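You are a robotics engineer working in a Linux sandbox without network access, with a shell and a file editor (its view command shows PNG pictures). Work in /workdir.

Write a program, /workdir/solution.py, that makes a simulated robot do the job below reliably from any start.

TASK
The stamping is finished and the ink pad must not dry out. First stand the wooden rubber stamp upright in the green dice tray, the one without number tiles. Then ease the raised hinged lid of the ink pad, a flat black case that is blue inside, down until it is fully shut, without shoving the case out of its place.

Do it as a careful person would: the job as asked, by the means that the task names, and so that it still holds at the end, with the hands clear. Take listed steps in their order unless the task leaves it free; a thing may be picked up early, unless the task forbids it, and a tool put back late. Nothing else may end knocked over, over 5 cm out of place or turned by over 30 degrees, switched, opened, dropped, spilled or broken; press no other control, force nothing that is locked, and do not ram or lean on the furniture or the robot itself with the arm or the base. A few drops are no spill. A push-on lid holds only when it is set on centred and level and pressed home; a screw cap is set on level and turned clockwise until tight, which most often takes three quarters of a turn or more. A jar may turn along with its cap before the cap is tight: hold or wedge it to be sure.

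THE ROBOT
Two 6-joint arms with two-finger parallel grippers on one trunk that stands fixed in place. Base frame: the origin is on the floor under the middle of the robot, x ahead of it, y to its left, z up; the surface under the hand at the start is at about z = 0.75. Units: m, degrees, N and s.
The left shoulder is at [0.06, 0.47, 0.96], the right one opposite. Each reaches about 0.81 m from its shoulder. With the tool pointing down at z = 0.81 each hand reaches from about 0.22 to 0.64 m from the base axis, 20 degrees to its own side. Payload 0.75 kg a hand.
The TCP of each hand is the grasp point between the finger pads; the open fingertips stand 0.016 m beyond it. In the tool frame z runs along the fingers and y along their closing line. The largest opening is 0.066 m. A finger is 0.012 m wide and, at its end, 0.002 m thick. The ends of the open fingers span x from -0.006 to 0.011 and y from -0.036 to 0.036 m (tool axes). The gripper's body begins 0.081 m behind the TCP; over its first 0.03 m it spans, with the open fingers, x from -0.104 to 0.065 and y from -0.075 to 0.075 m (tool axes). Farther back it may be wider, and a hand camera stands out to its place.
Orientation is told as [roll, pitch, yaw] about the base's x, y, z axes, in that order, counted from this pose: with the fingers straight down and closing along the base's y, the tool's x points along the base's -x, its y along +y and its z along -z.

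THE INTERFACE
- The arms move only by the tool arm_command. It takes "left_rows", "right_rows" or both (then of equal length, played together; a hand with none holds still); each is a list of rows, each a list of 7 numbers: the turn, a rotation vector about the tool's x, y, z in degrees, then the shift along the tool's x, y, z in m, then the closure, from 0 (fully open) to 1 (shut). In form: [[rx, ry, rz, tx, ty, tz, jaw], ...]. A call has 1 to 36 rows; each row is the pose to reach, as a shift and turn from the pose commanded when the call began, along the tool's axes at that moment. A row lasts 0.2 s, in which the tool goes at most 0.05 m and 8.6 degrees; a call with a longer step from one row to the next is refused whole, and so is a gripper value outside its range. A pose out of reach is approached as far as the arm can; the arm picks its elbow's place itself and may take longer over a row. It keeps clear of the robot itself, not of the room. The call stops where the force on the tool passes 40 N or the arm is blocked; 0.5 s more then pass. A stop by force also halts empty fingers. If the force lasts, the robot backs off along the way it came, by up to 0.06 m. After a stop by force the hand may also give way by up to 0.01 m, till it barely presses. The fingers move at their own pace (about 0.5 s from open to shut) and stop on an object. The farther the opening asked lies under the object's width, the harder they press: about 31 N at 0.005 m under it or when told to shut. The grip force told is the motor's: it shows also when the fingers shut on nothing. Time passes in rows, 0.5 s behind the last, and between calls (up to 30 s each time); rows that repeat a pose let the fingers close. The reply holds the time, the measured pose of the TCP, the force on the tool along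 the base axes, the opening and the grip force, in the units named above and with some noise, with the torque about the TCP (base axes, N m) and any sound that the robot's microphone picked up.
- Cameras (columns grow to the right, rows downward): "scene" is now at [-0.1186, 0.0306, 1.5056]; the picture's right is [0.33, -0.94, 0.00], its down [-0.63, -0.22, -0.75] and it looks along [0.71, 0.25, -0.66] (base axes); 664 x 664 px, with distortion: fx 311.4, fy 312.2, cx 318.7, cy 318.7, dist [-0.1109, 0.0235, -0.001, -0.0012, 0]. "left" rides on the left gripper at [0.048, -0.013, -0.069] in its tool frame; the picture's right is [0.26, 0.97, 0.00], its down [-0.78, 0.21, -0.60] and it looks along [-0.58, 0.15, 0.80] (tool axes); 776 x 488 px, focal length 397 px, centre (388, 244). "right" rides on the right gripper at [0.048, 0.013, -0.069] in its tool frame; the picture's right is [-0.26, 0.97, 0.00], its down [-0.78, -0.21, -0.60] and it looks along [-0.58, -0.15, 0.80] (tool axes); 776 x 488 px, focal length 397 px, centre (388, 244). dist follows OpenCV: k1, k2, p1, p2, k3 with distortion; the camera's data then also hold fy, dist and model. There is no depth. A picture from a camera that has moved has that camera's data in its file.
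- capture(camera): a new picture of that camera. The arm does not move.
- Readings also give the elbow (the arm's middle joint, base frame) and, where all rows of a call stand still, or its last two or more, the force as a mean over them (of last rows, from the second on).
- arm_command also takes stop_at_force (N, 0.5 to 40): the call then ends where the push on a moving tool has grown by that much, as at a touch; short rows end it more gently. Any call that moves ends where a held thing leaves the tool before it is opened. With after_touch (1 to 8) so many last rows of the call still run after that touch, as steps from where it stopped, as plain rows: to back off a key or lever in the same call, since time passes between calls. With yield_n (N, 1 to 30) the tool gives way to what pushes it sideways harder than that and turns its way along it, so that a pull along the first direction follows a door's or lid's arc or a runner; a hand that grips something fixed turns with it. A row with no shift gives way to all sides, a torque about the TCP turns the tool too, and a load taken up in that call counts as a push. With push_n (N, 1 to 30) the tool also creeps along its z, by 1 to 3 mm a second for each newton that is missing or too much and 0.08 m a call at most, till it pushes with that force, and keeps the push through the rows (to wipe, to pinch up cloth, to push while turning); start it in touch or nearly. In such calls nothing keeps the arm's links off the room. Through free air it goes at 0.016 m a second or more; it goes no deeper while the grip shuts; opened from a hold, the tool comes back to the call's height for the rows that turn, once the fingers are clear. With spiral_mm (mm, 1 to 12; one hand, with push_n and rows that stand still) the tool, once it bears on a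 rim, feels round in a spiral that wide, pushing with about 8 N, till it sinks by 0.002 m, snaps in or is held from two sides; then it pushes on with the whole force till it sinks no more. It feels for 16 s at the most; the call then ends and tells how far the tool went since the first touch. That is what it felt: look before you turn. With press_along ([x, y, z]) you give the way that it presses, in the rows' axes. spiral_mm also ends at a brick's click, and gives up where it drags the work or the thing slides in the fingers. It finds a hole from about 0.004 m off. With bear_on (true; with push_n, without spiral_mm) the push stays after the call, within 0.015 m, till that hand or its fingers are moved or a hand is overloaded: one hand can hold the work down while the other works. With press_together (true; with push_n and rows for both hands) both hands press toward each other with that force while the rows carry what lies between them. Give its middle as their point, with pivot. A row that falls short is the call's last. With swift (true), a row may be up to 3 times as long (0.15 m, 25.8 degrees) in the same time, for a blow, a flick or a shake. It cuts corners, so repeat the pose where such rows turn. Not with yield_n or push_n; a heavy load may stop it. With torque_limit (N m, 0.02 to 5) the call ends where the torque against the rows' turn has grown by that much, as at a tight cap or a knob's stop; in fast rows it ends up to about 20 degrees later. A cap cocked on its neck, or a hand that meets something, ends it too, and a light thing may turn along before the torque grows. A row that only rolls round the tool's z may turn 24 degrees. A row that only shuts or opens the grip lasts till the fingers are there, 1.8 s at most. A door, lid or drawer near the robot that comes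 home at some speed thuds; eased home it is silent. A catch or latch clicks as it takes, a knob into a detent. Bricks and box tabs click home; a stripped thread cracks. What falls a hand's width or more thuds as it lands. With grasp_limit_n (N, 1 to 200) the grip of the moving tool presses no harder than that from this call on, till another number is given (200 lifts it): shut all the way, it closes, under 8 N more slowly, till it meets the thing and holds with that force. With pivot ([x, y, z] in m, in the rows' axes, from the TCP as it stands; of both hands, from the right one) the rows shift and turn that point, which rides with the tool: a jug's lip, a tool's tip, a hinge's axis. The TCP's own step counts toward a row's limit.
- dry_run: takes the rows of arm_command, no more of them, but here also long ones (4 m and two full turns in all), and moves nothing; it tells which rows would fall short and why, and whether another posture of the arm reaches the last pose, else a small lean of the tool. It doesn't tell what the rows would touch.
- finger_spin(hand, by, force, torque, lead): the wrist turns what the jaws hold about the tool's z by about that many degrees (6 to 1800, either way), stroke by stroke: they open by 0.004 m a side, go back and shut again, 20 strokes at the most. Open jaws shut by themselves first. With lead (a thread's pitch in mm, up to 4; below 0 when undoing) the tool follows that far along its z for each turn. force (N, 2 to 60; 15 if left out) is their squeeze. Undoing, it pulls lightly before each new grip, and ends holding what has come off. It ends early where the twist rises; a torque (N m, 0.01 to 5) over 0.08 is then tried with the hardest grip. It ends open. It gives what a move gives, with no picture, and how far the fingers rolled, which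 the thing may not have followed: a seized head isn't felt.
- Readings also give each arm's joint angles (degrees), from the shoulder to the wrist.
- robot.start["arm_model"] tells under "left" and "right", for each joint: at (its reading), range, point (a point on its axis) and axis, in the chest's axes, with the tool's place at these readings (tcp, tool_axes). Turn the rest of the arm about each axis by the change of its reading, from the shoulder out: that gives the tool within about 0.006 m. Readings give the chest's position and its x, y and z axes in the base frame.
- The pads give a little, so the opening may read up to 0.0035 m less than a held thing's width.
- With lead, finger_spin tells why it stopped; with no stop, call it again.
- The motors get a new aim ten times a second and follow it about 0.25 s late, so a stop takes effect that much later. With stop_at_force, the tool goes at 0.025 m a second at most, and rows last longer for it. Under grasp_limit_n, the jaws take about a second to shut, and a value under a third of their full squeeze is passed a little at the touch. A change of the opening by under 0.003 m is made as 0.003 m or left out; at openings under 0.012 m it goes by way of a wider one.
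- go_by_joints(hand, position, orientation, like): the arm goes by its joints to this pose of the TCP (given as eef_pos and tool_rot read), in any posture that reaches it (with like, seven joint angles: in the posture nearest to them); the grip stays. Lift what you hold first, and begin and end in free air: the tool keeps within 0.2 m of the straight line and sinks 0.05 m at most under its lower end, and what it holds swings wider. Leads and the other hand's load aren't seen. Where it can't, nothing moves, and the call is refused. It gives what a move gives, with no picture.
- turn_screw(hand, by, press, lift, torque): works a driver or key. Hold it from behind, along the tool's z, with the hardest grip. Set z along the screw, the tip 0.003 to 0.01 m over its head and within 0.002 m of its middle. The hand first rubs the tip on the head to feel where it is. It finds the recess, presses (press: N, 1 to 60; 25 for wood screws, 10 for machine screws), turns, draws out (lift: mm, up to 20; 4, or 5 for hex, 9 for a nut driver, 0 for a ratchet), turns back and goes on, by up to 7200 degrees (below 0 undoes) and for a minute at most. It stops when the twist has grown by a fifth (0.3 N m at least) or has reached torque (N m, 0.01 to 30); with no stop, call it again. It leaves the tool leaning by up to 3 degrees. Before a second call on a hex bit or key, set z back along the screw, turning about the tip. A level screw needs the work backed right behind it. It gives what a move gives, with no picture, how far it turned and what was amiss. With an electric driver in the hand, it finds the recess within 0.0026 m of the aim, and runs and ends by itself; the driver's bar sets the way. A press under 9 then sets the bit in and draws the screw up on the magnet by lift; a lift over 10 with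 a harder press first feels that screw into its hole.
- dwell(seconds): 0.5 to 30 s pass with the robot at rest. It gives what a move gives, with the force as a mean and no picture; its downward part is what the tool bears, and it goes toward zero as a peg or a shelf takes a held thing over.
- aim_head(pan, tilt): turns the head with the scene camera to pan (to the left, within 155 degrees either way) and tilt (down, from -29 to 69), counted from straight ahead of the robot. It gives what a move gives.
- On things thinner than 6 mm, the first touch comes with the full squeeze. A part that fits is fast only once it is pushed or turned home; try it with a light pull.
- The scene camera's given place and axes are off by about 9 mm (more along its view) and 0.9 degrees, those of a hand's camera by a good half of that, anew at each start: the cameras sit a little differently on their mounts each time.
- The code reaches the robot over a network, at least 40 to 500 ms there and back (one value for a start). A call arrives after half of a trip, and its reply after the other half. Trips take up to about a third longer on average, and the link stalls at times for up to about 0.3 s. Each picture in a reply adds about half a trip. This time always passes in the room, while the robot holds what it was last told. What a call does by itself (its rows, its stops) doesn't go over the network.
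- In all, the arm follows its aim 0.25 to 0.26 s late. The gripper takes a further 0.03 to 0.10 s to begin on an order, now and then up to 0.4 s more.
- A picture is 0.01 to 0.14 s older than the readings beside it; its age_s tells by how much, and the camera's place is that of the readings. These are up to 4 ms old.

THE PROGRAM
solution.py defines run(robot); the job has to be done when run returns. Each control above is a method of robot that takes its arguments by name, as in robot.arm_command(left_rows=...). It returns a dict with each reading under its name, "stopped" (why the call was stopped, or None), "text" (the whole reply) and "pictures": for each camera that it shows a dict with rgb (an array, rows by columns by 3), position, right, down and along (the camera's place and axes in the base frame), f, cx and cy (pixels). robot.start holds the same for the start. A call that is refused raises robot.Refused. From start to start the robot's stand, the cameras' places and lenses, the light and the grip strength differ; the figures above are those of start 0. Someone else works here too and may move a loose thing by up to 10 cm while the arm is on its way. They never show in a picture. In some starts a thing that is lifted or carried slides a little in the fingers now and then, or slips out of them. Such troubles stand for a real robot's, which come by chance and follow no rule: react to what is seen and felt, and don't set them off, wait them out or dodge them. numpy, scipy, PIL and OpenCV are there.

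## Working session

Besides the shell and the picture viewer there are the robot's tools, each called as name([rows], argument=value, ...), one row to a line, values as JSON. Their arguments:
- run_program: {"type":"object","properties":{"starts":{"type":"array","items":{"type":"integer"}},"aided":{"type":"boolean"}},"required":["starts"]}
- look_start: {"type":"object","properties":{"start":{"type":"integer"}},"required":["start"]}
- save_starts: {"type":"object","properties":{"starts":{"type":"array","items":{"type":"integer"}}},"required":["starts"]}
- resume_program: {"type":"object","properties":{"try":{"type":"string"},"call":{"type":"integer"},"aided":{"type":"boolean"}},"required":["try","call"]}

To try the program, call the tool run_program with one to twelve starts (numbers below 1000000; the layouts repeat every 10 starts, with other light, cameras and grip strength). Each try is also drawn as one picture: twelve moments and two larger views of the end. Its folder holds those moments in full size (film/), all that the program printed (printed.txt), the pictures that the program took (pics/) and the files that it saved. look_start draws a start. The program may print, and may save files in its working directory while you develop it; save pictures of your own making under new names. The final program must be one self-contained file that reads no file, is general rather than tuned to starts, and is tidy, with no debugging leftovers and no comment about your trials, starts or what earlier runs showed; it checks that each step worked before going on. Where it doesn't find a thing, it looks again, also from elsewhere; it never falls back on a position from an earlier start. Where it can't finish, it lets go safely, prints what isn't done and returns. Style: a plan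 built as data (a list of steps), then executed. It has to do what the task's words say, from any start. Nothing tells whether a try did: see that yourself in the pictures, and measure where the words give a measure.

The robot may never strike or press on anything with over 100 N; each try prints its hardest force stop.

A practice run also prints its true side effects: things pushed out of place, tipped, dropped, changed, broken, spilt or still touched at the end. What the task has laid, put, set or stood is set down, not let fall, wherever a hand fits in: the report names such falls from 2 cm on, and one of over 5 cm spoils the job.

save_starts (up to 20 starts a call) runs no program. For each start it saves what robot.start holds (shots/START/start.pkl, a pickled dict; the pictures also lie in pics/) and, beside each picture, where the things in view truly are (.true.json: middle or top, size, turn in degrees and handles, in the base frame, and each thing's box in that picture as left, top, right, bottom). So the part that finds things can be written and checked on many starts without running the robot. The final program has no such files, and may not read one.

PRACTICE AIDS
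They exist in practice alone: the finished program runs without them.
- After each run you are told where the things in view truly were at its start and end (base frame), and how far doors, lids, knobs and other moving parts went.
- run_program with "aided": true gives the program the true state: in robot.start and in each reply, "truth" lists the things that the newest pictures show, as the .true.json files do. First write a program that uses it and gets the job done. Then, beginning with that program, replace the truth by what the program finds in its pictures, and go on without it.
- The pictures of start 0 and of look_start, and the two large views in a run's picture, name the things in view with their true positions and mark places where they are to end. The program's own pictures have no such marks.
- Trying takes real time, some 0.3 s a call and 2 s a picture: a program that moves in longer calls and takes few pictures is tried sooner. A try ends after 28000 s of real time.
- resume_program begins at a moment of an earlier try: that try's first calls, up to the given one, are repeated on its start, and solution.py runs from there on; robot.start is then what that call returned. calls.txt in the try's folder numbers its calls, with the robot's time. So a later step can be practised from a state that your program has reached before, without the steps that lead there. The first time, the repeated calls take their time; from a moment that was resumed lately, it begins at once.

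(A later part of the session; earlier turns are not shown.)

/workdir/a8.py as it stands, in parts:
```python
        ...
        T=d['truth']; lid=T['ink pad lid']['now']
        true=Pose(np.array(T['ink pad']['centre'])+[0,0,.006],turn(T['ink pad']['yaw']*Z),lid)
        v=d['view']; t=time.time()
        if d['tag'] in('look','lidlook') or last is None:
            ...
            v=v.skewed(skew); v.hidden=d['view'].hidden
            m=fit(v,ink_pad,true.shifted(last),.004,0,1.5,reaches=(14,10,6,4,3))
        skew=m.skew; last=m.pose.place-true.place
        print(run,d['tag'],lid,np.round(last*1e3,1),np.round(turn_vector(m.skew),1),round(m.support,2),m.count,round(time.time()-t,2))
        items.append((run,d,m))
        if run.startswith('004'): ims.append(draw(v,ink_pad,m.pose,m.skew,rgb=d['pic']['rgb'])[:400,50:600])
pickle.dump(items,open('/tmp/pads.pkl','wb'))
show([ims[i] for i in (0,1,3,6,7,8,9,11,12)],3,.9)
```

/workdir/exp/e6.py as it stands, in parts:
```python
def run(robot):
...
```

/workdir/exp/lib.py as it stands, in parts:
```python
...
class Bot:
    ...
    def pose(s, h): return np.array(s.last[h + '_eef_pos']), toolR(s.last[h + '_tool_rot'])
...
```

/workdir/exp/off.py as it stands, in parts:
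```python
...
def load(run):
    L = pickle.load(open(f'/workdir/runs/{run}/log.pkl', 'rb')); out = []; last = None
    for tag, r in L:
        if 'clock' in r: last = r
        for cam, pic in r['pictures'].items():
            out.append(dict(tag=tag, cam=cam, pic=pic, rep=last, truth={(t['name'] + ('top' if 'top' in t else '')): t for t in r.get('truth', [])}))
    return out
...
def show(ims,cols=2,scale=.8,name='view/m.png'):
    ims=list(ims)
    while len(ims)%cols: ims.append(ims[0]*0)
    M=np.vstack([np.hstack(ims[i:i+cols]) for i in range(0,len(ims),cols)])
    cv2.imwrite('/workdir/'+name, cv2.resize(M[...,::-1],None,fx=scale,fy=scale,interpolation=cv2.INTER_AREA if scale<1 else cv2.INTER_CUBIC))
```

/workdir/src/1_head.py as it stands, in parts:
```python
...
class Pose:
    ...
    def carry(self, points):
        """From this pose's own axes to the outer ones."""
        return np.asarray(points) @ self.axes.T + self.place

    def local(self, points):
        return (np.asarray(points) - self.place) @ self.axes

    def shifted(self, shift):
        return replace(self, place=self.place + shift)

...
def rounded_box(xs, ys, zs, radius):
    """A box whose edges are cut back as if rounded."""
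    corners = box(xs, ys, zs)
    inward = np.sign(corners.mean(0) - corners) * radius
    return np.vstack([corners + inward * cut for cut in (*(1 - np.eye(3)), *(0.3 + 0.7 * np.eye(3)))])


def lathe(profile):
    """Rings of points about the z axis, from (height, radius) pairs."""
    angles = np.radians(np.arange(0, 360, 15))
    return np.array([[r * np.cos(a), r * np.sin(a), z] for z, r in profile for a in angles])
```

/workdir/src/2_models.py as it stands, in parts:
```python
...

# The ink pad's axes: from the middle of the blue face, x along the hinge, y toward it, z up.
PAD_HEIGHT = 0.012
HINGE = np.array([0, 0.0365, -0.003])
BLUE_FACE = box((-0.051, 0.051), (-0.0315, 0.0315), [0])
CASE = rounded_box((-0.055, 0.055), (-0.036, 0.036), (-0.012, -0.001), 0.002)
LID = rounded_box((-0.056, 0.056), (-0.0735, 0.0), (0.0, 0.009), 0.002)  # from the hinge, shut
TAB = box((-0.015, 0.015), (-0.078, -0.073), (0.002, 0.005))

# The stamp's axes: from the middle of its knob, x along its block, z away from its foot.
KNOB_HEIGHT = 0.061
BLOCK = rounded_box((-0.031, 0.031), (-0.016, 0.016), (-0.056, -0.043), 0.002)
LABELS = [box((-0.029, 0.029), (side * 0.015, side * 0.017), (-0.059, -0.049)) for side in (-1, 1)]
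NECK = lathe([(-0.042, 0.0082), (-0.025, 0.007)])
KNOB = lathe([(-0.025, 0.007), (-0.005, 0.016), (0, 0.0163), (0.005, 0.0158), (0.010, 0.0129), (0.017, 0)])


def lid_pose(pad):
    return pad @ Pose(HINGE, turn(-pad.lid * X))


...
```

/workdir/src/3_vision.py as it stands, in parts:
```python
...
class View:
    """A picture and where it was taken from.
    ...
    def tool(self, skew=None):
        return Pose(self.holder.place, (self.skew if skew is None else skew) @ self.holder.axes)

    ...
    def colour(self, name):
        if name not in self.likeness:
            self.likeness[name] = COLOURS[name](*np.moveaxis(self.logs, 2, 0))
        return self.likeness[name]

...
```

View /workdir/view/m.png

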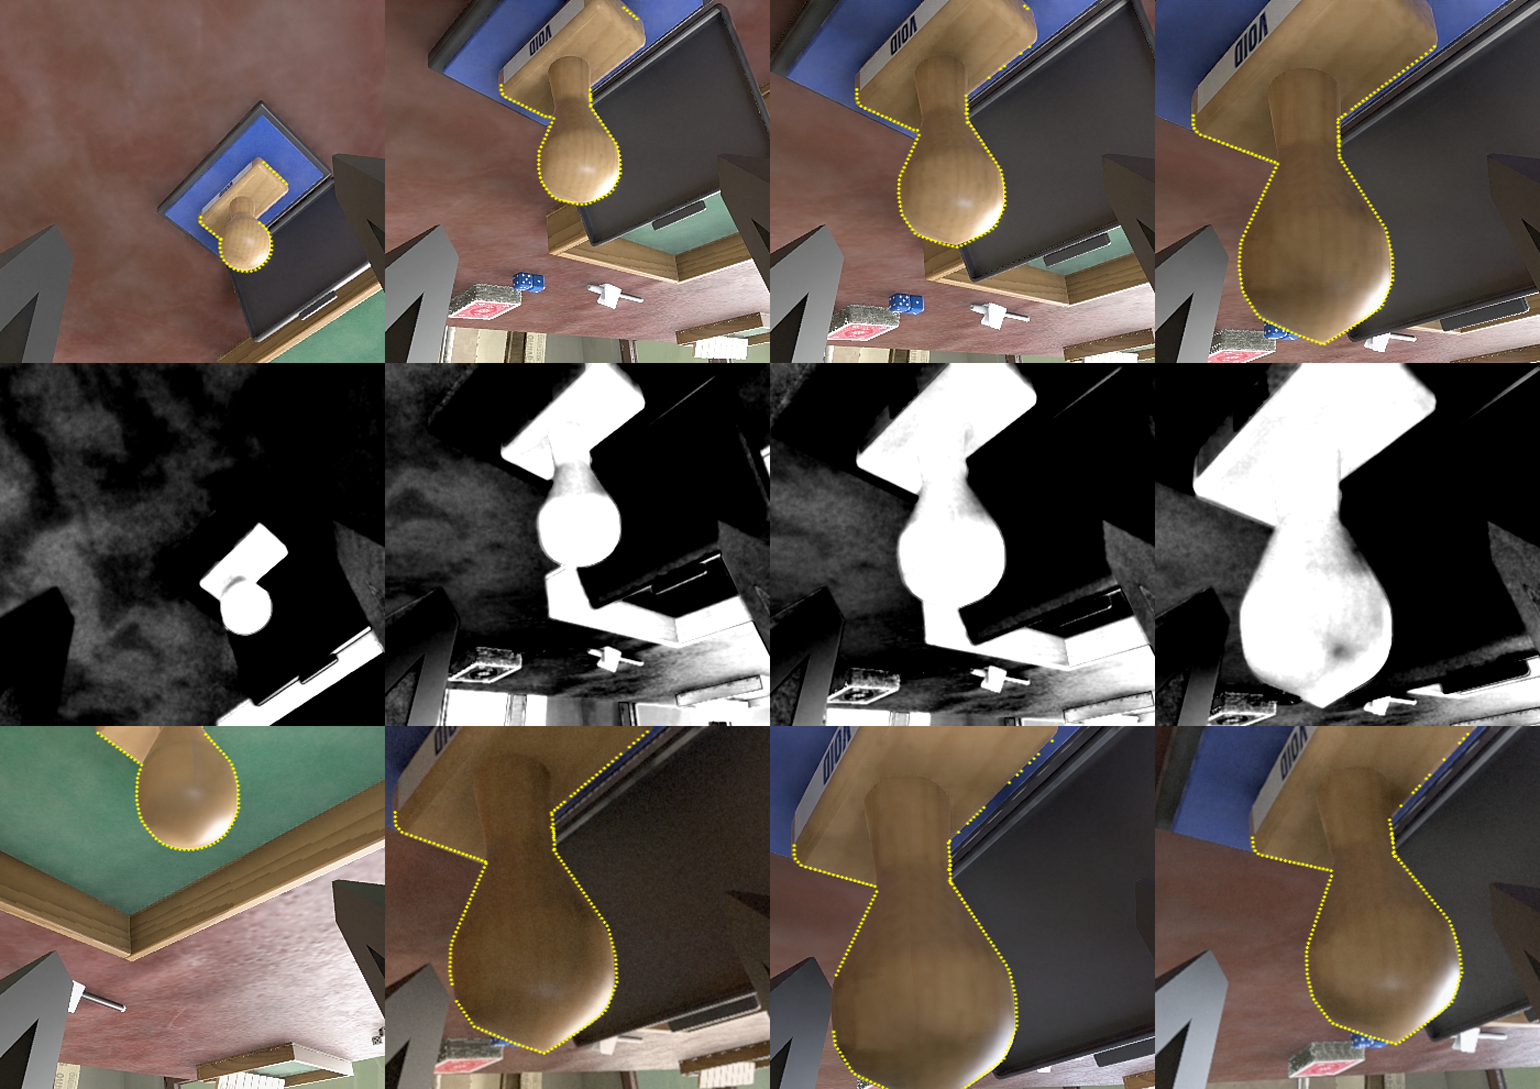

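```bash
cd /workdir && python3 - <<'E'
s=open('/workdir/src/2_models.py').read()
a=s.index("# The ink pad's axes"); b=s.index("def lid_pose")
s=s[:a]+'''# The ink pad's axes: from the middle of the blue face, x along the hinge, y toward it, z up.
PAD_HEIGHT = 0.009
HINGE = np.array([0, 0.0365, 0])
BLUE_FACE = box((-0.051, 0.051), (-0.0317, 0.0317), [0])
CASE = rounded_box((-0.056, 0.056), (-0.0366, 0.0366), (-0.0062, -0.003), 0.001)
LID = rounded_box((-0.055, 0.055), (-0.0724, 0.001), (0.0009, 0.008), 0.0015)  # from the hinge, when shut
TAB = rounded_box((-0.015, 0.015), (-0.0775, -0.071), (0.0042, 0.007), 0.0008)

# The stamp's axes: from the middle of its knob, x along its block, z away from its foot.
KNOB_HEIGHT = 0.061
BLOCK = rounded_box((-0.031, 0.031), (-0.0147, 0.0147), (-0.055, -0.0437), 0.0023)
LABELS = [box((-0.028, 0.028), (side * 0.0135, side * 0.0147), (-0.057, -0.051)) for side in (-1, 1)]
NECK = lathe([(-0.0437, 0.0077), (-0.025, 0.007)])
KNOB = lathe([(-0.025, 0.007), (-0.005, 0.0157), (0, 0.0161), (0.005, 0.0156), (0.010, 0.0128), (0.017, 0)])


'''+s[b:]
open('/workdir/src/2_models.py','w').write(s)
s=open('/workdir/a8.py').read()
s=s.replace("[0,0,.006]","[0,0,.003]").replace("        items.append","""        if run.startswith('004'):
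            g=d['rep']['right_gripper_width']; tl=v.tool(m.skew); q=tl.local(lid_pose(m.pose).carry(TAB)); q2=tl.local(lid_pose(m.pose).carry(LID))
            m2=fit(v,ink_pad,replace(true.shifted(prev),lid=lid+4),.003,0,.7,8,reaches=(24,14,10,6,4,3))
            print('       g',g,'tab ymin+g/2',round((q[:,1].min()+g/2)*1e3,1),'ymax-g/2',round((q[:,1].max()-g/2)*1e3,1),'z',round(q[:,2].mean()*1e3,1),'x',round(q[:,0].mean()*1e3,1),'| free lid',round(m2.pose.lid,1),np.round((m2.pose.place-true.place)*1e3,1))
        items.append""").replace("        v=d['view']; t=time.time()","        v=d['view']; t=time.time(); prev=last if last is not None else np.zeros(3)").replace(".004,0,1.5,",".003,0,.7,")
open('/workdir/a8.py','w').write(s)
E
python3 a6.py >/dev/null; python3 a8.py | tail -26
```

```text
004_start3 cap right 111.3 [ 1.8 -2.4 -4.5] [ 1.8  0.3 -0.8] 0.99 401 0.14
       g 0.0661 tab ymin+g/2 74.2 ymax-g/2 14.0 z 90.0 x -70.1 | free lid 111.8 [ 1.7 -3.6 -4.7]
004_start3 cap right 111.3 [ 2.9 -3.2 -4.8] [ 2.1 -0.  -0.4] 0.99 298 0.04
       g 0.036 tab ymin+g/2 11.7 ymax-g/2 -19.0 z 76.6 x -1.6 | free lid 111.7 [ 2.8 -4.1 -4.4]
004_start3 cap right 111.3 [ 2.2 -4.4 -3.6] [ 2.1  0.1 -0.6] 1.0 379 0.04
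       g 0.036 tab ymin+g/2 14.4 ymax-g/2 -16.4 z 13.2 x -2.0 | free lid 111.4 [ 2.2 -4.5 -3.5]
004_start3 cap right 111.3 [ 2.3 -4.4 -3.6] [ 2.1  0.1 -0.6] 1.0 378 0.04
       g 0.022 tab ymin+g/2 4.8 ymax-g/2 -12.0 z 10.6 x -2.0 | free lid 111.4 [ 2.3 -4.5 -3.5]
004_start3 cap right 98.5 [ 1.4 -3.7 -4. ] [ 1.9 -0.  -0.8] 0.99 390 0.05
       g 0.022 tab ymin+g/2 16.9 ymax-g/2 -0.2 z 14.1 x -1.3 | free lid 98.5 [ 1.4 -3.6 -4. ]
004_start3 cap right 67.3 [-0.2 -2.7 -3.9] [ 0.6 -0.3 -1.3] 0.96 339 0.05
       g 0.022 tab ymin+g/2 17.8 ymax-g/2 -0.9 z 9.7 x 1.0 | free lid 65.1 [-0.4  0.7 -3.3]
004_start3 cap right 53.3 [ 0.7 -0.1 -6.4] [ 1.  -0.1 -1.4] 1.0 249 0.04
       g 0.022 tab ymin+g/2 15.6 ymax-g/2 -2.4 z 11.2 x -0.4 | free lid 52.6 [ 0.4  0.7 -5.7]
004_start3 cap right 32.3 [ 1.7  0.2 -6.9] [ 0.7  0.  -1.3] 0.9 184 0.05
       g 0.022 tab ymin+g/2 0.3 ymax-g/2 -16.3 z 11.9 x -2.4 | free lid 35.1 [ 1.6  0.7 -6.7]
004_start3 cap right 20.1 [ 0.6  1.8 -6.2] [ 1.3 -0.2 -1.4] 0.85 173 0.07
       g 0.022 tab ymin+g/2 1.1 ymax-g/2 -14.6 z 14.5 x -0.9 | free lid 22.2 [ 2.9  1.5 -7.1]
004_start3 cap right 10.5 [ 1.1  3.8 -5.5] [ 1.6 -0.5 -1.7] 0.71 145 0.05
       g 0.022 tab ymin+g/2 1.8 ymax-g/2 -13.8 z 15.4 x -0.4 | free lid 11.9 [ 1.6  3.2 -7.9]
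004_start3 cap right 1.6 [ 1.4  3.1 -5.9] [ 1.1 -0.3 -1. ] 0.62 119 0.04
       g 0.022 tab ymin+g/2 1.5 ymax-g/2 -13.6 z 19.2 x -2.4 | free lid -8.4 [15.6  4.7 -1.4]
004_start3 cap right -0.0 [-2.3  2.9 -4.5] [1.  1.  1.3] 0.57 91 0.04
       g 0.022 tab ymin+g/2 13.8 ymax-g/2 -1.5 z 18.5 x 0.9 | free lid 3.5 [-5.3  3.3 -6.1]
004_start3 cap right -0.0 [  0.2  11.1 -11.4] [ 3.   1.4 -0.6] 0.81 132 0.05
       g 0.0661 tab ymin+g/2 3.0 ymax-g/2 -56.1 z 123.2 x -60.9 | free lid -1.0 [ -0.2  11.9 -10. ]
```

```bash
cd /workdir
cat > a11.py <<'E'
exec(open('exp/off.py').read())
ims=[]
for s in (0,1,5):
    d=[d for d in load(f'006_start{s}') if d['tag']=='survey'][0]; v=View(d['pic'])
    ims+= [d['pic']['rgb'], (np.dstack([v.colour('wood'),v.colour('green'),v.colour('blue')])*255).astype(np.uint8)]
show([ims[i] for i in (0,2,4,1,3,5)],3,.78)
E
python3 a11.py
```

```text
(no output)
```

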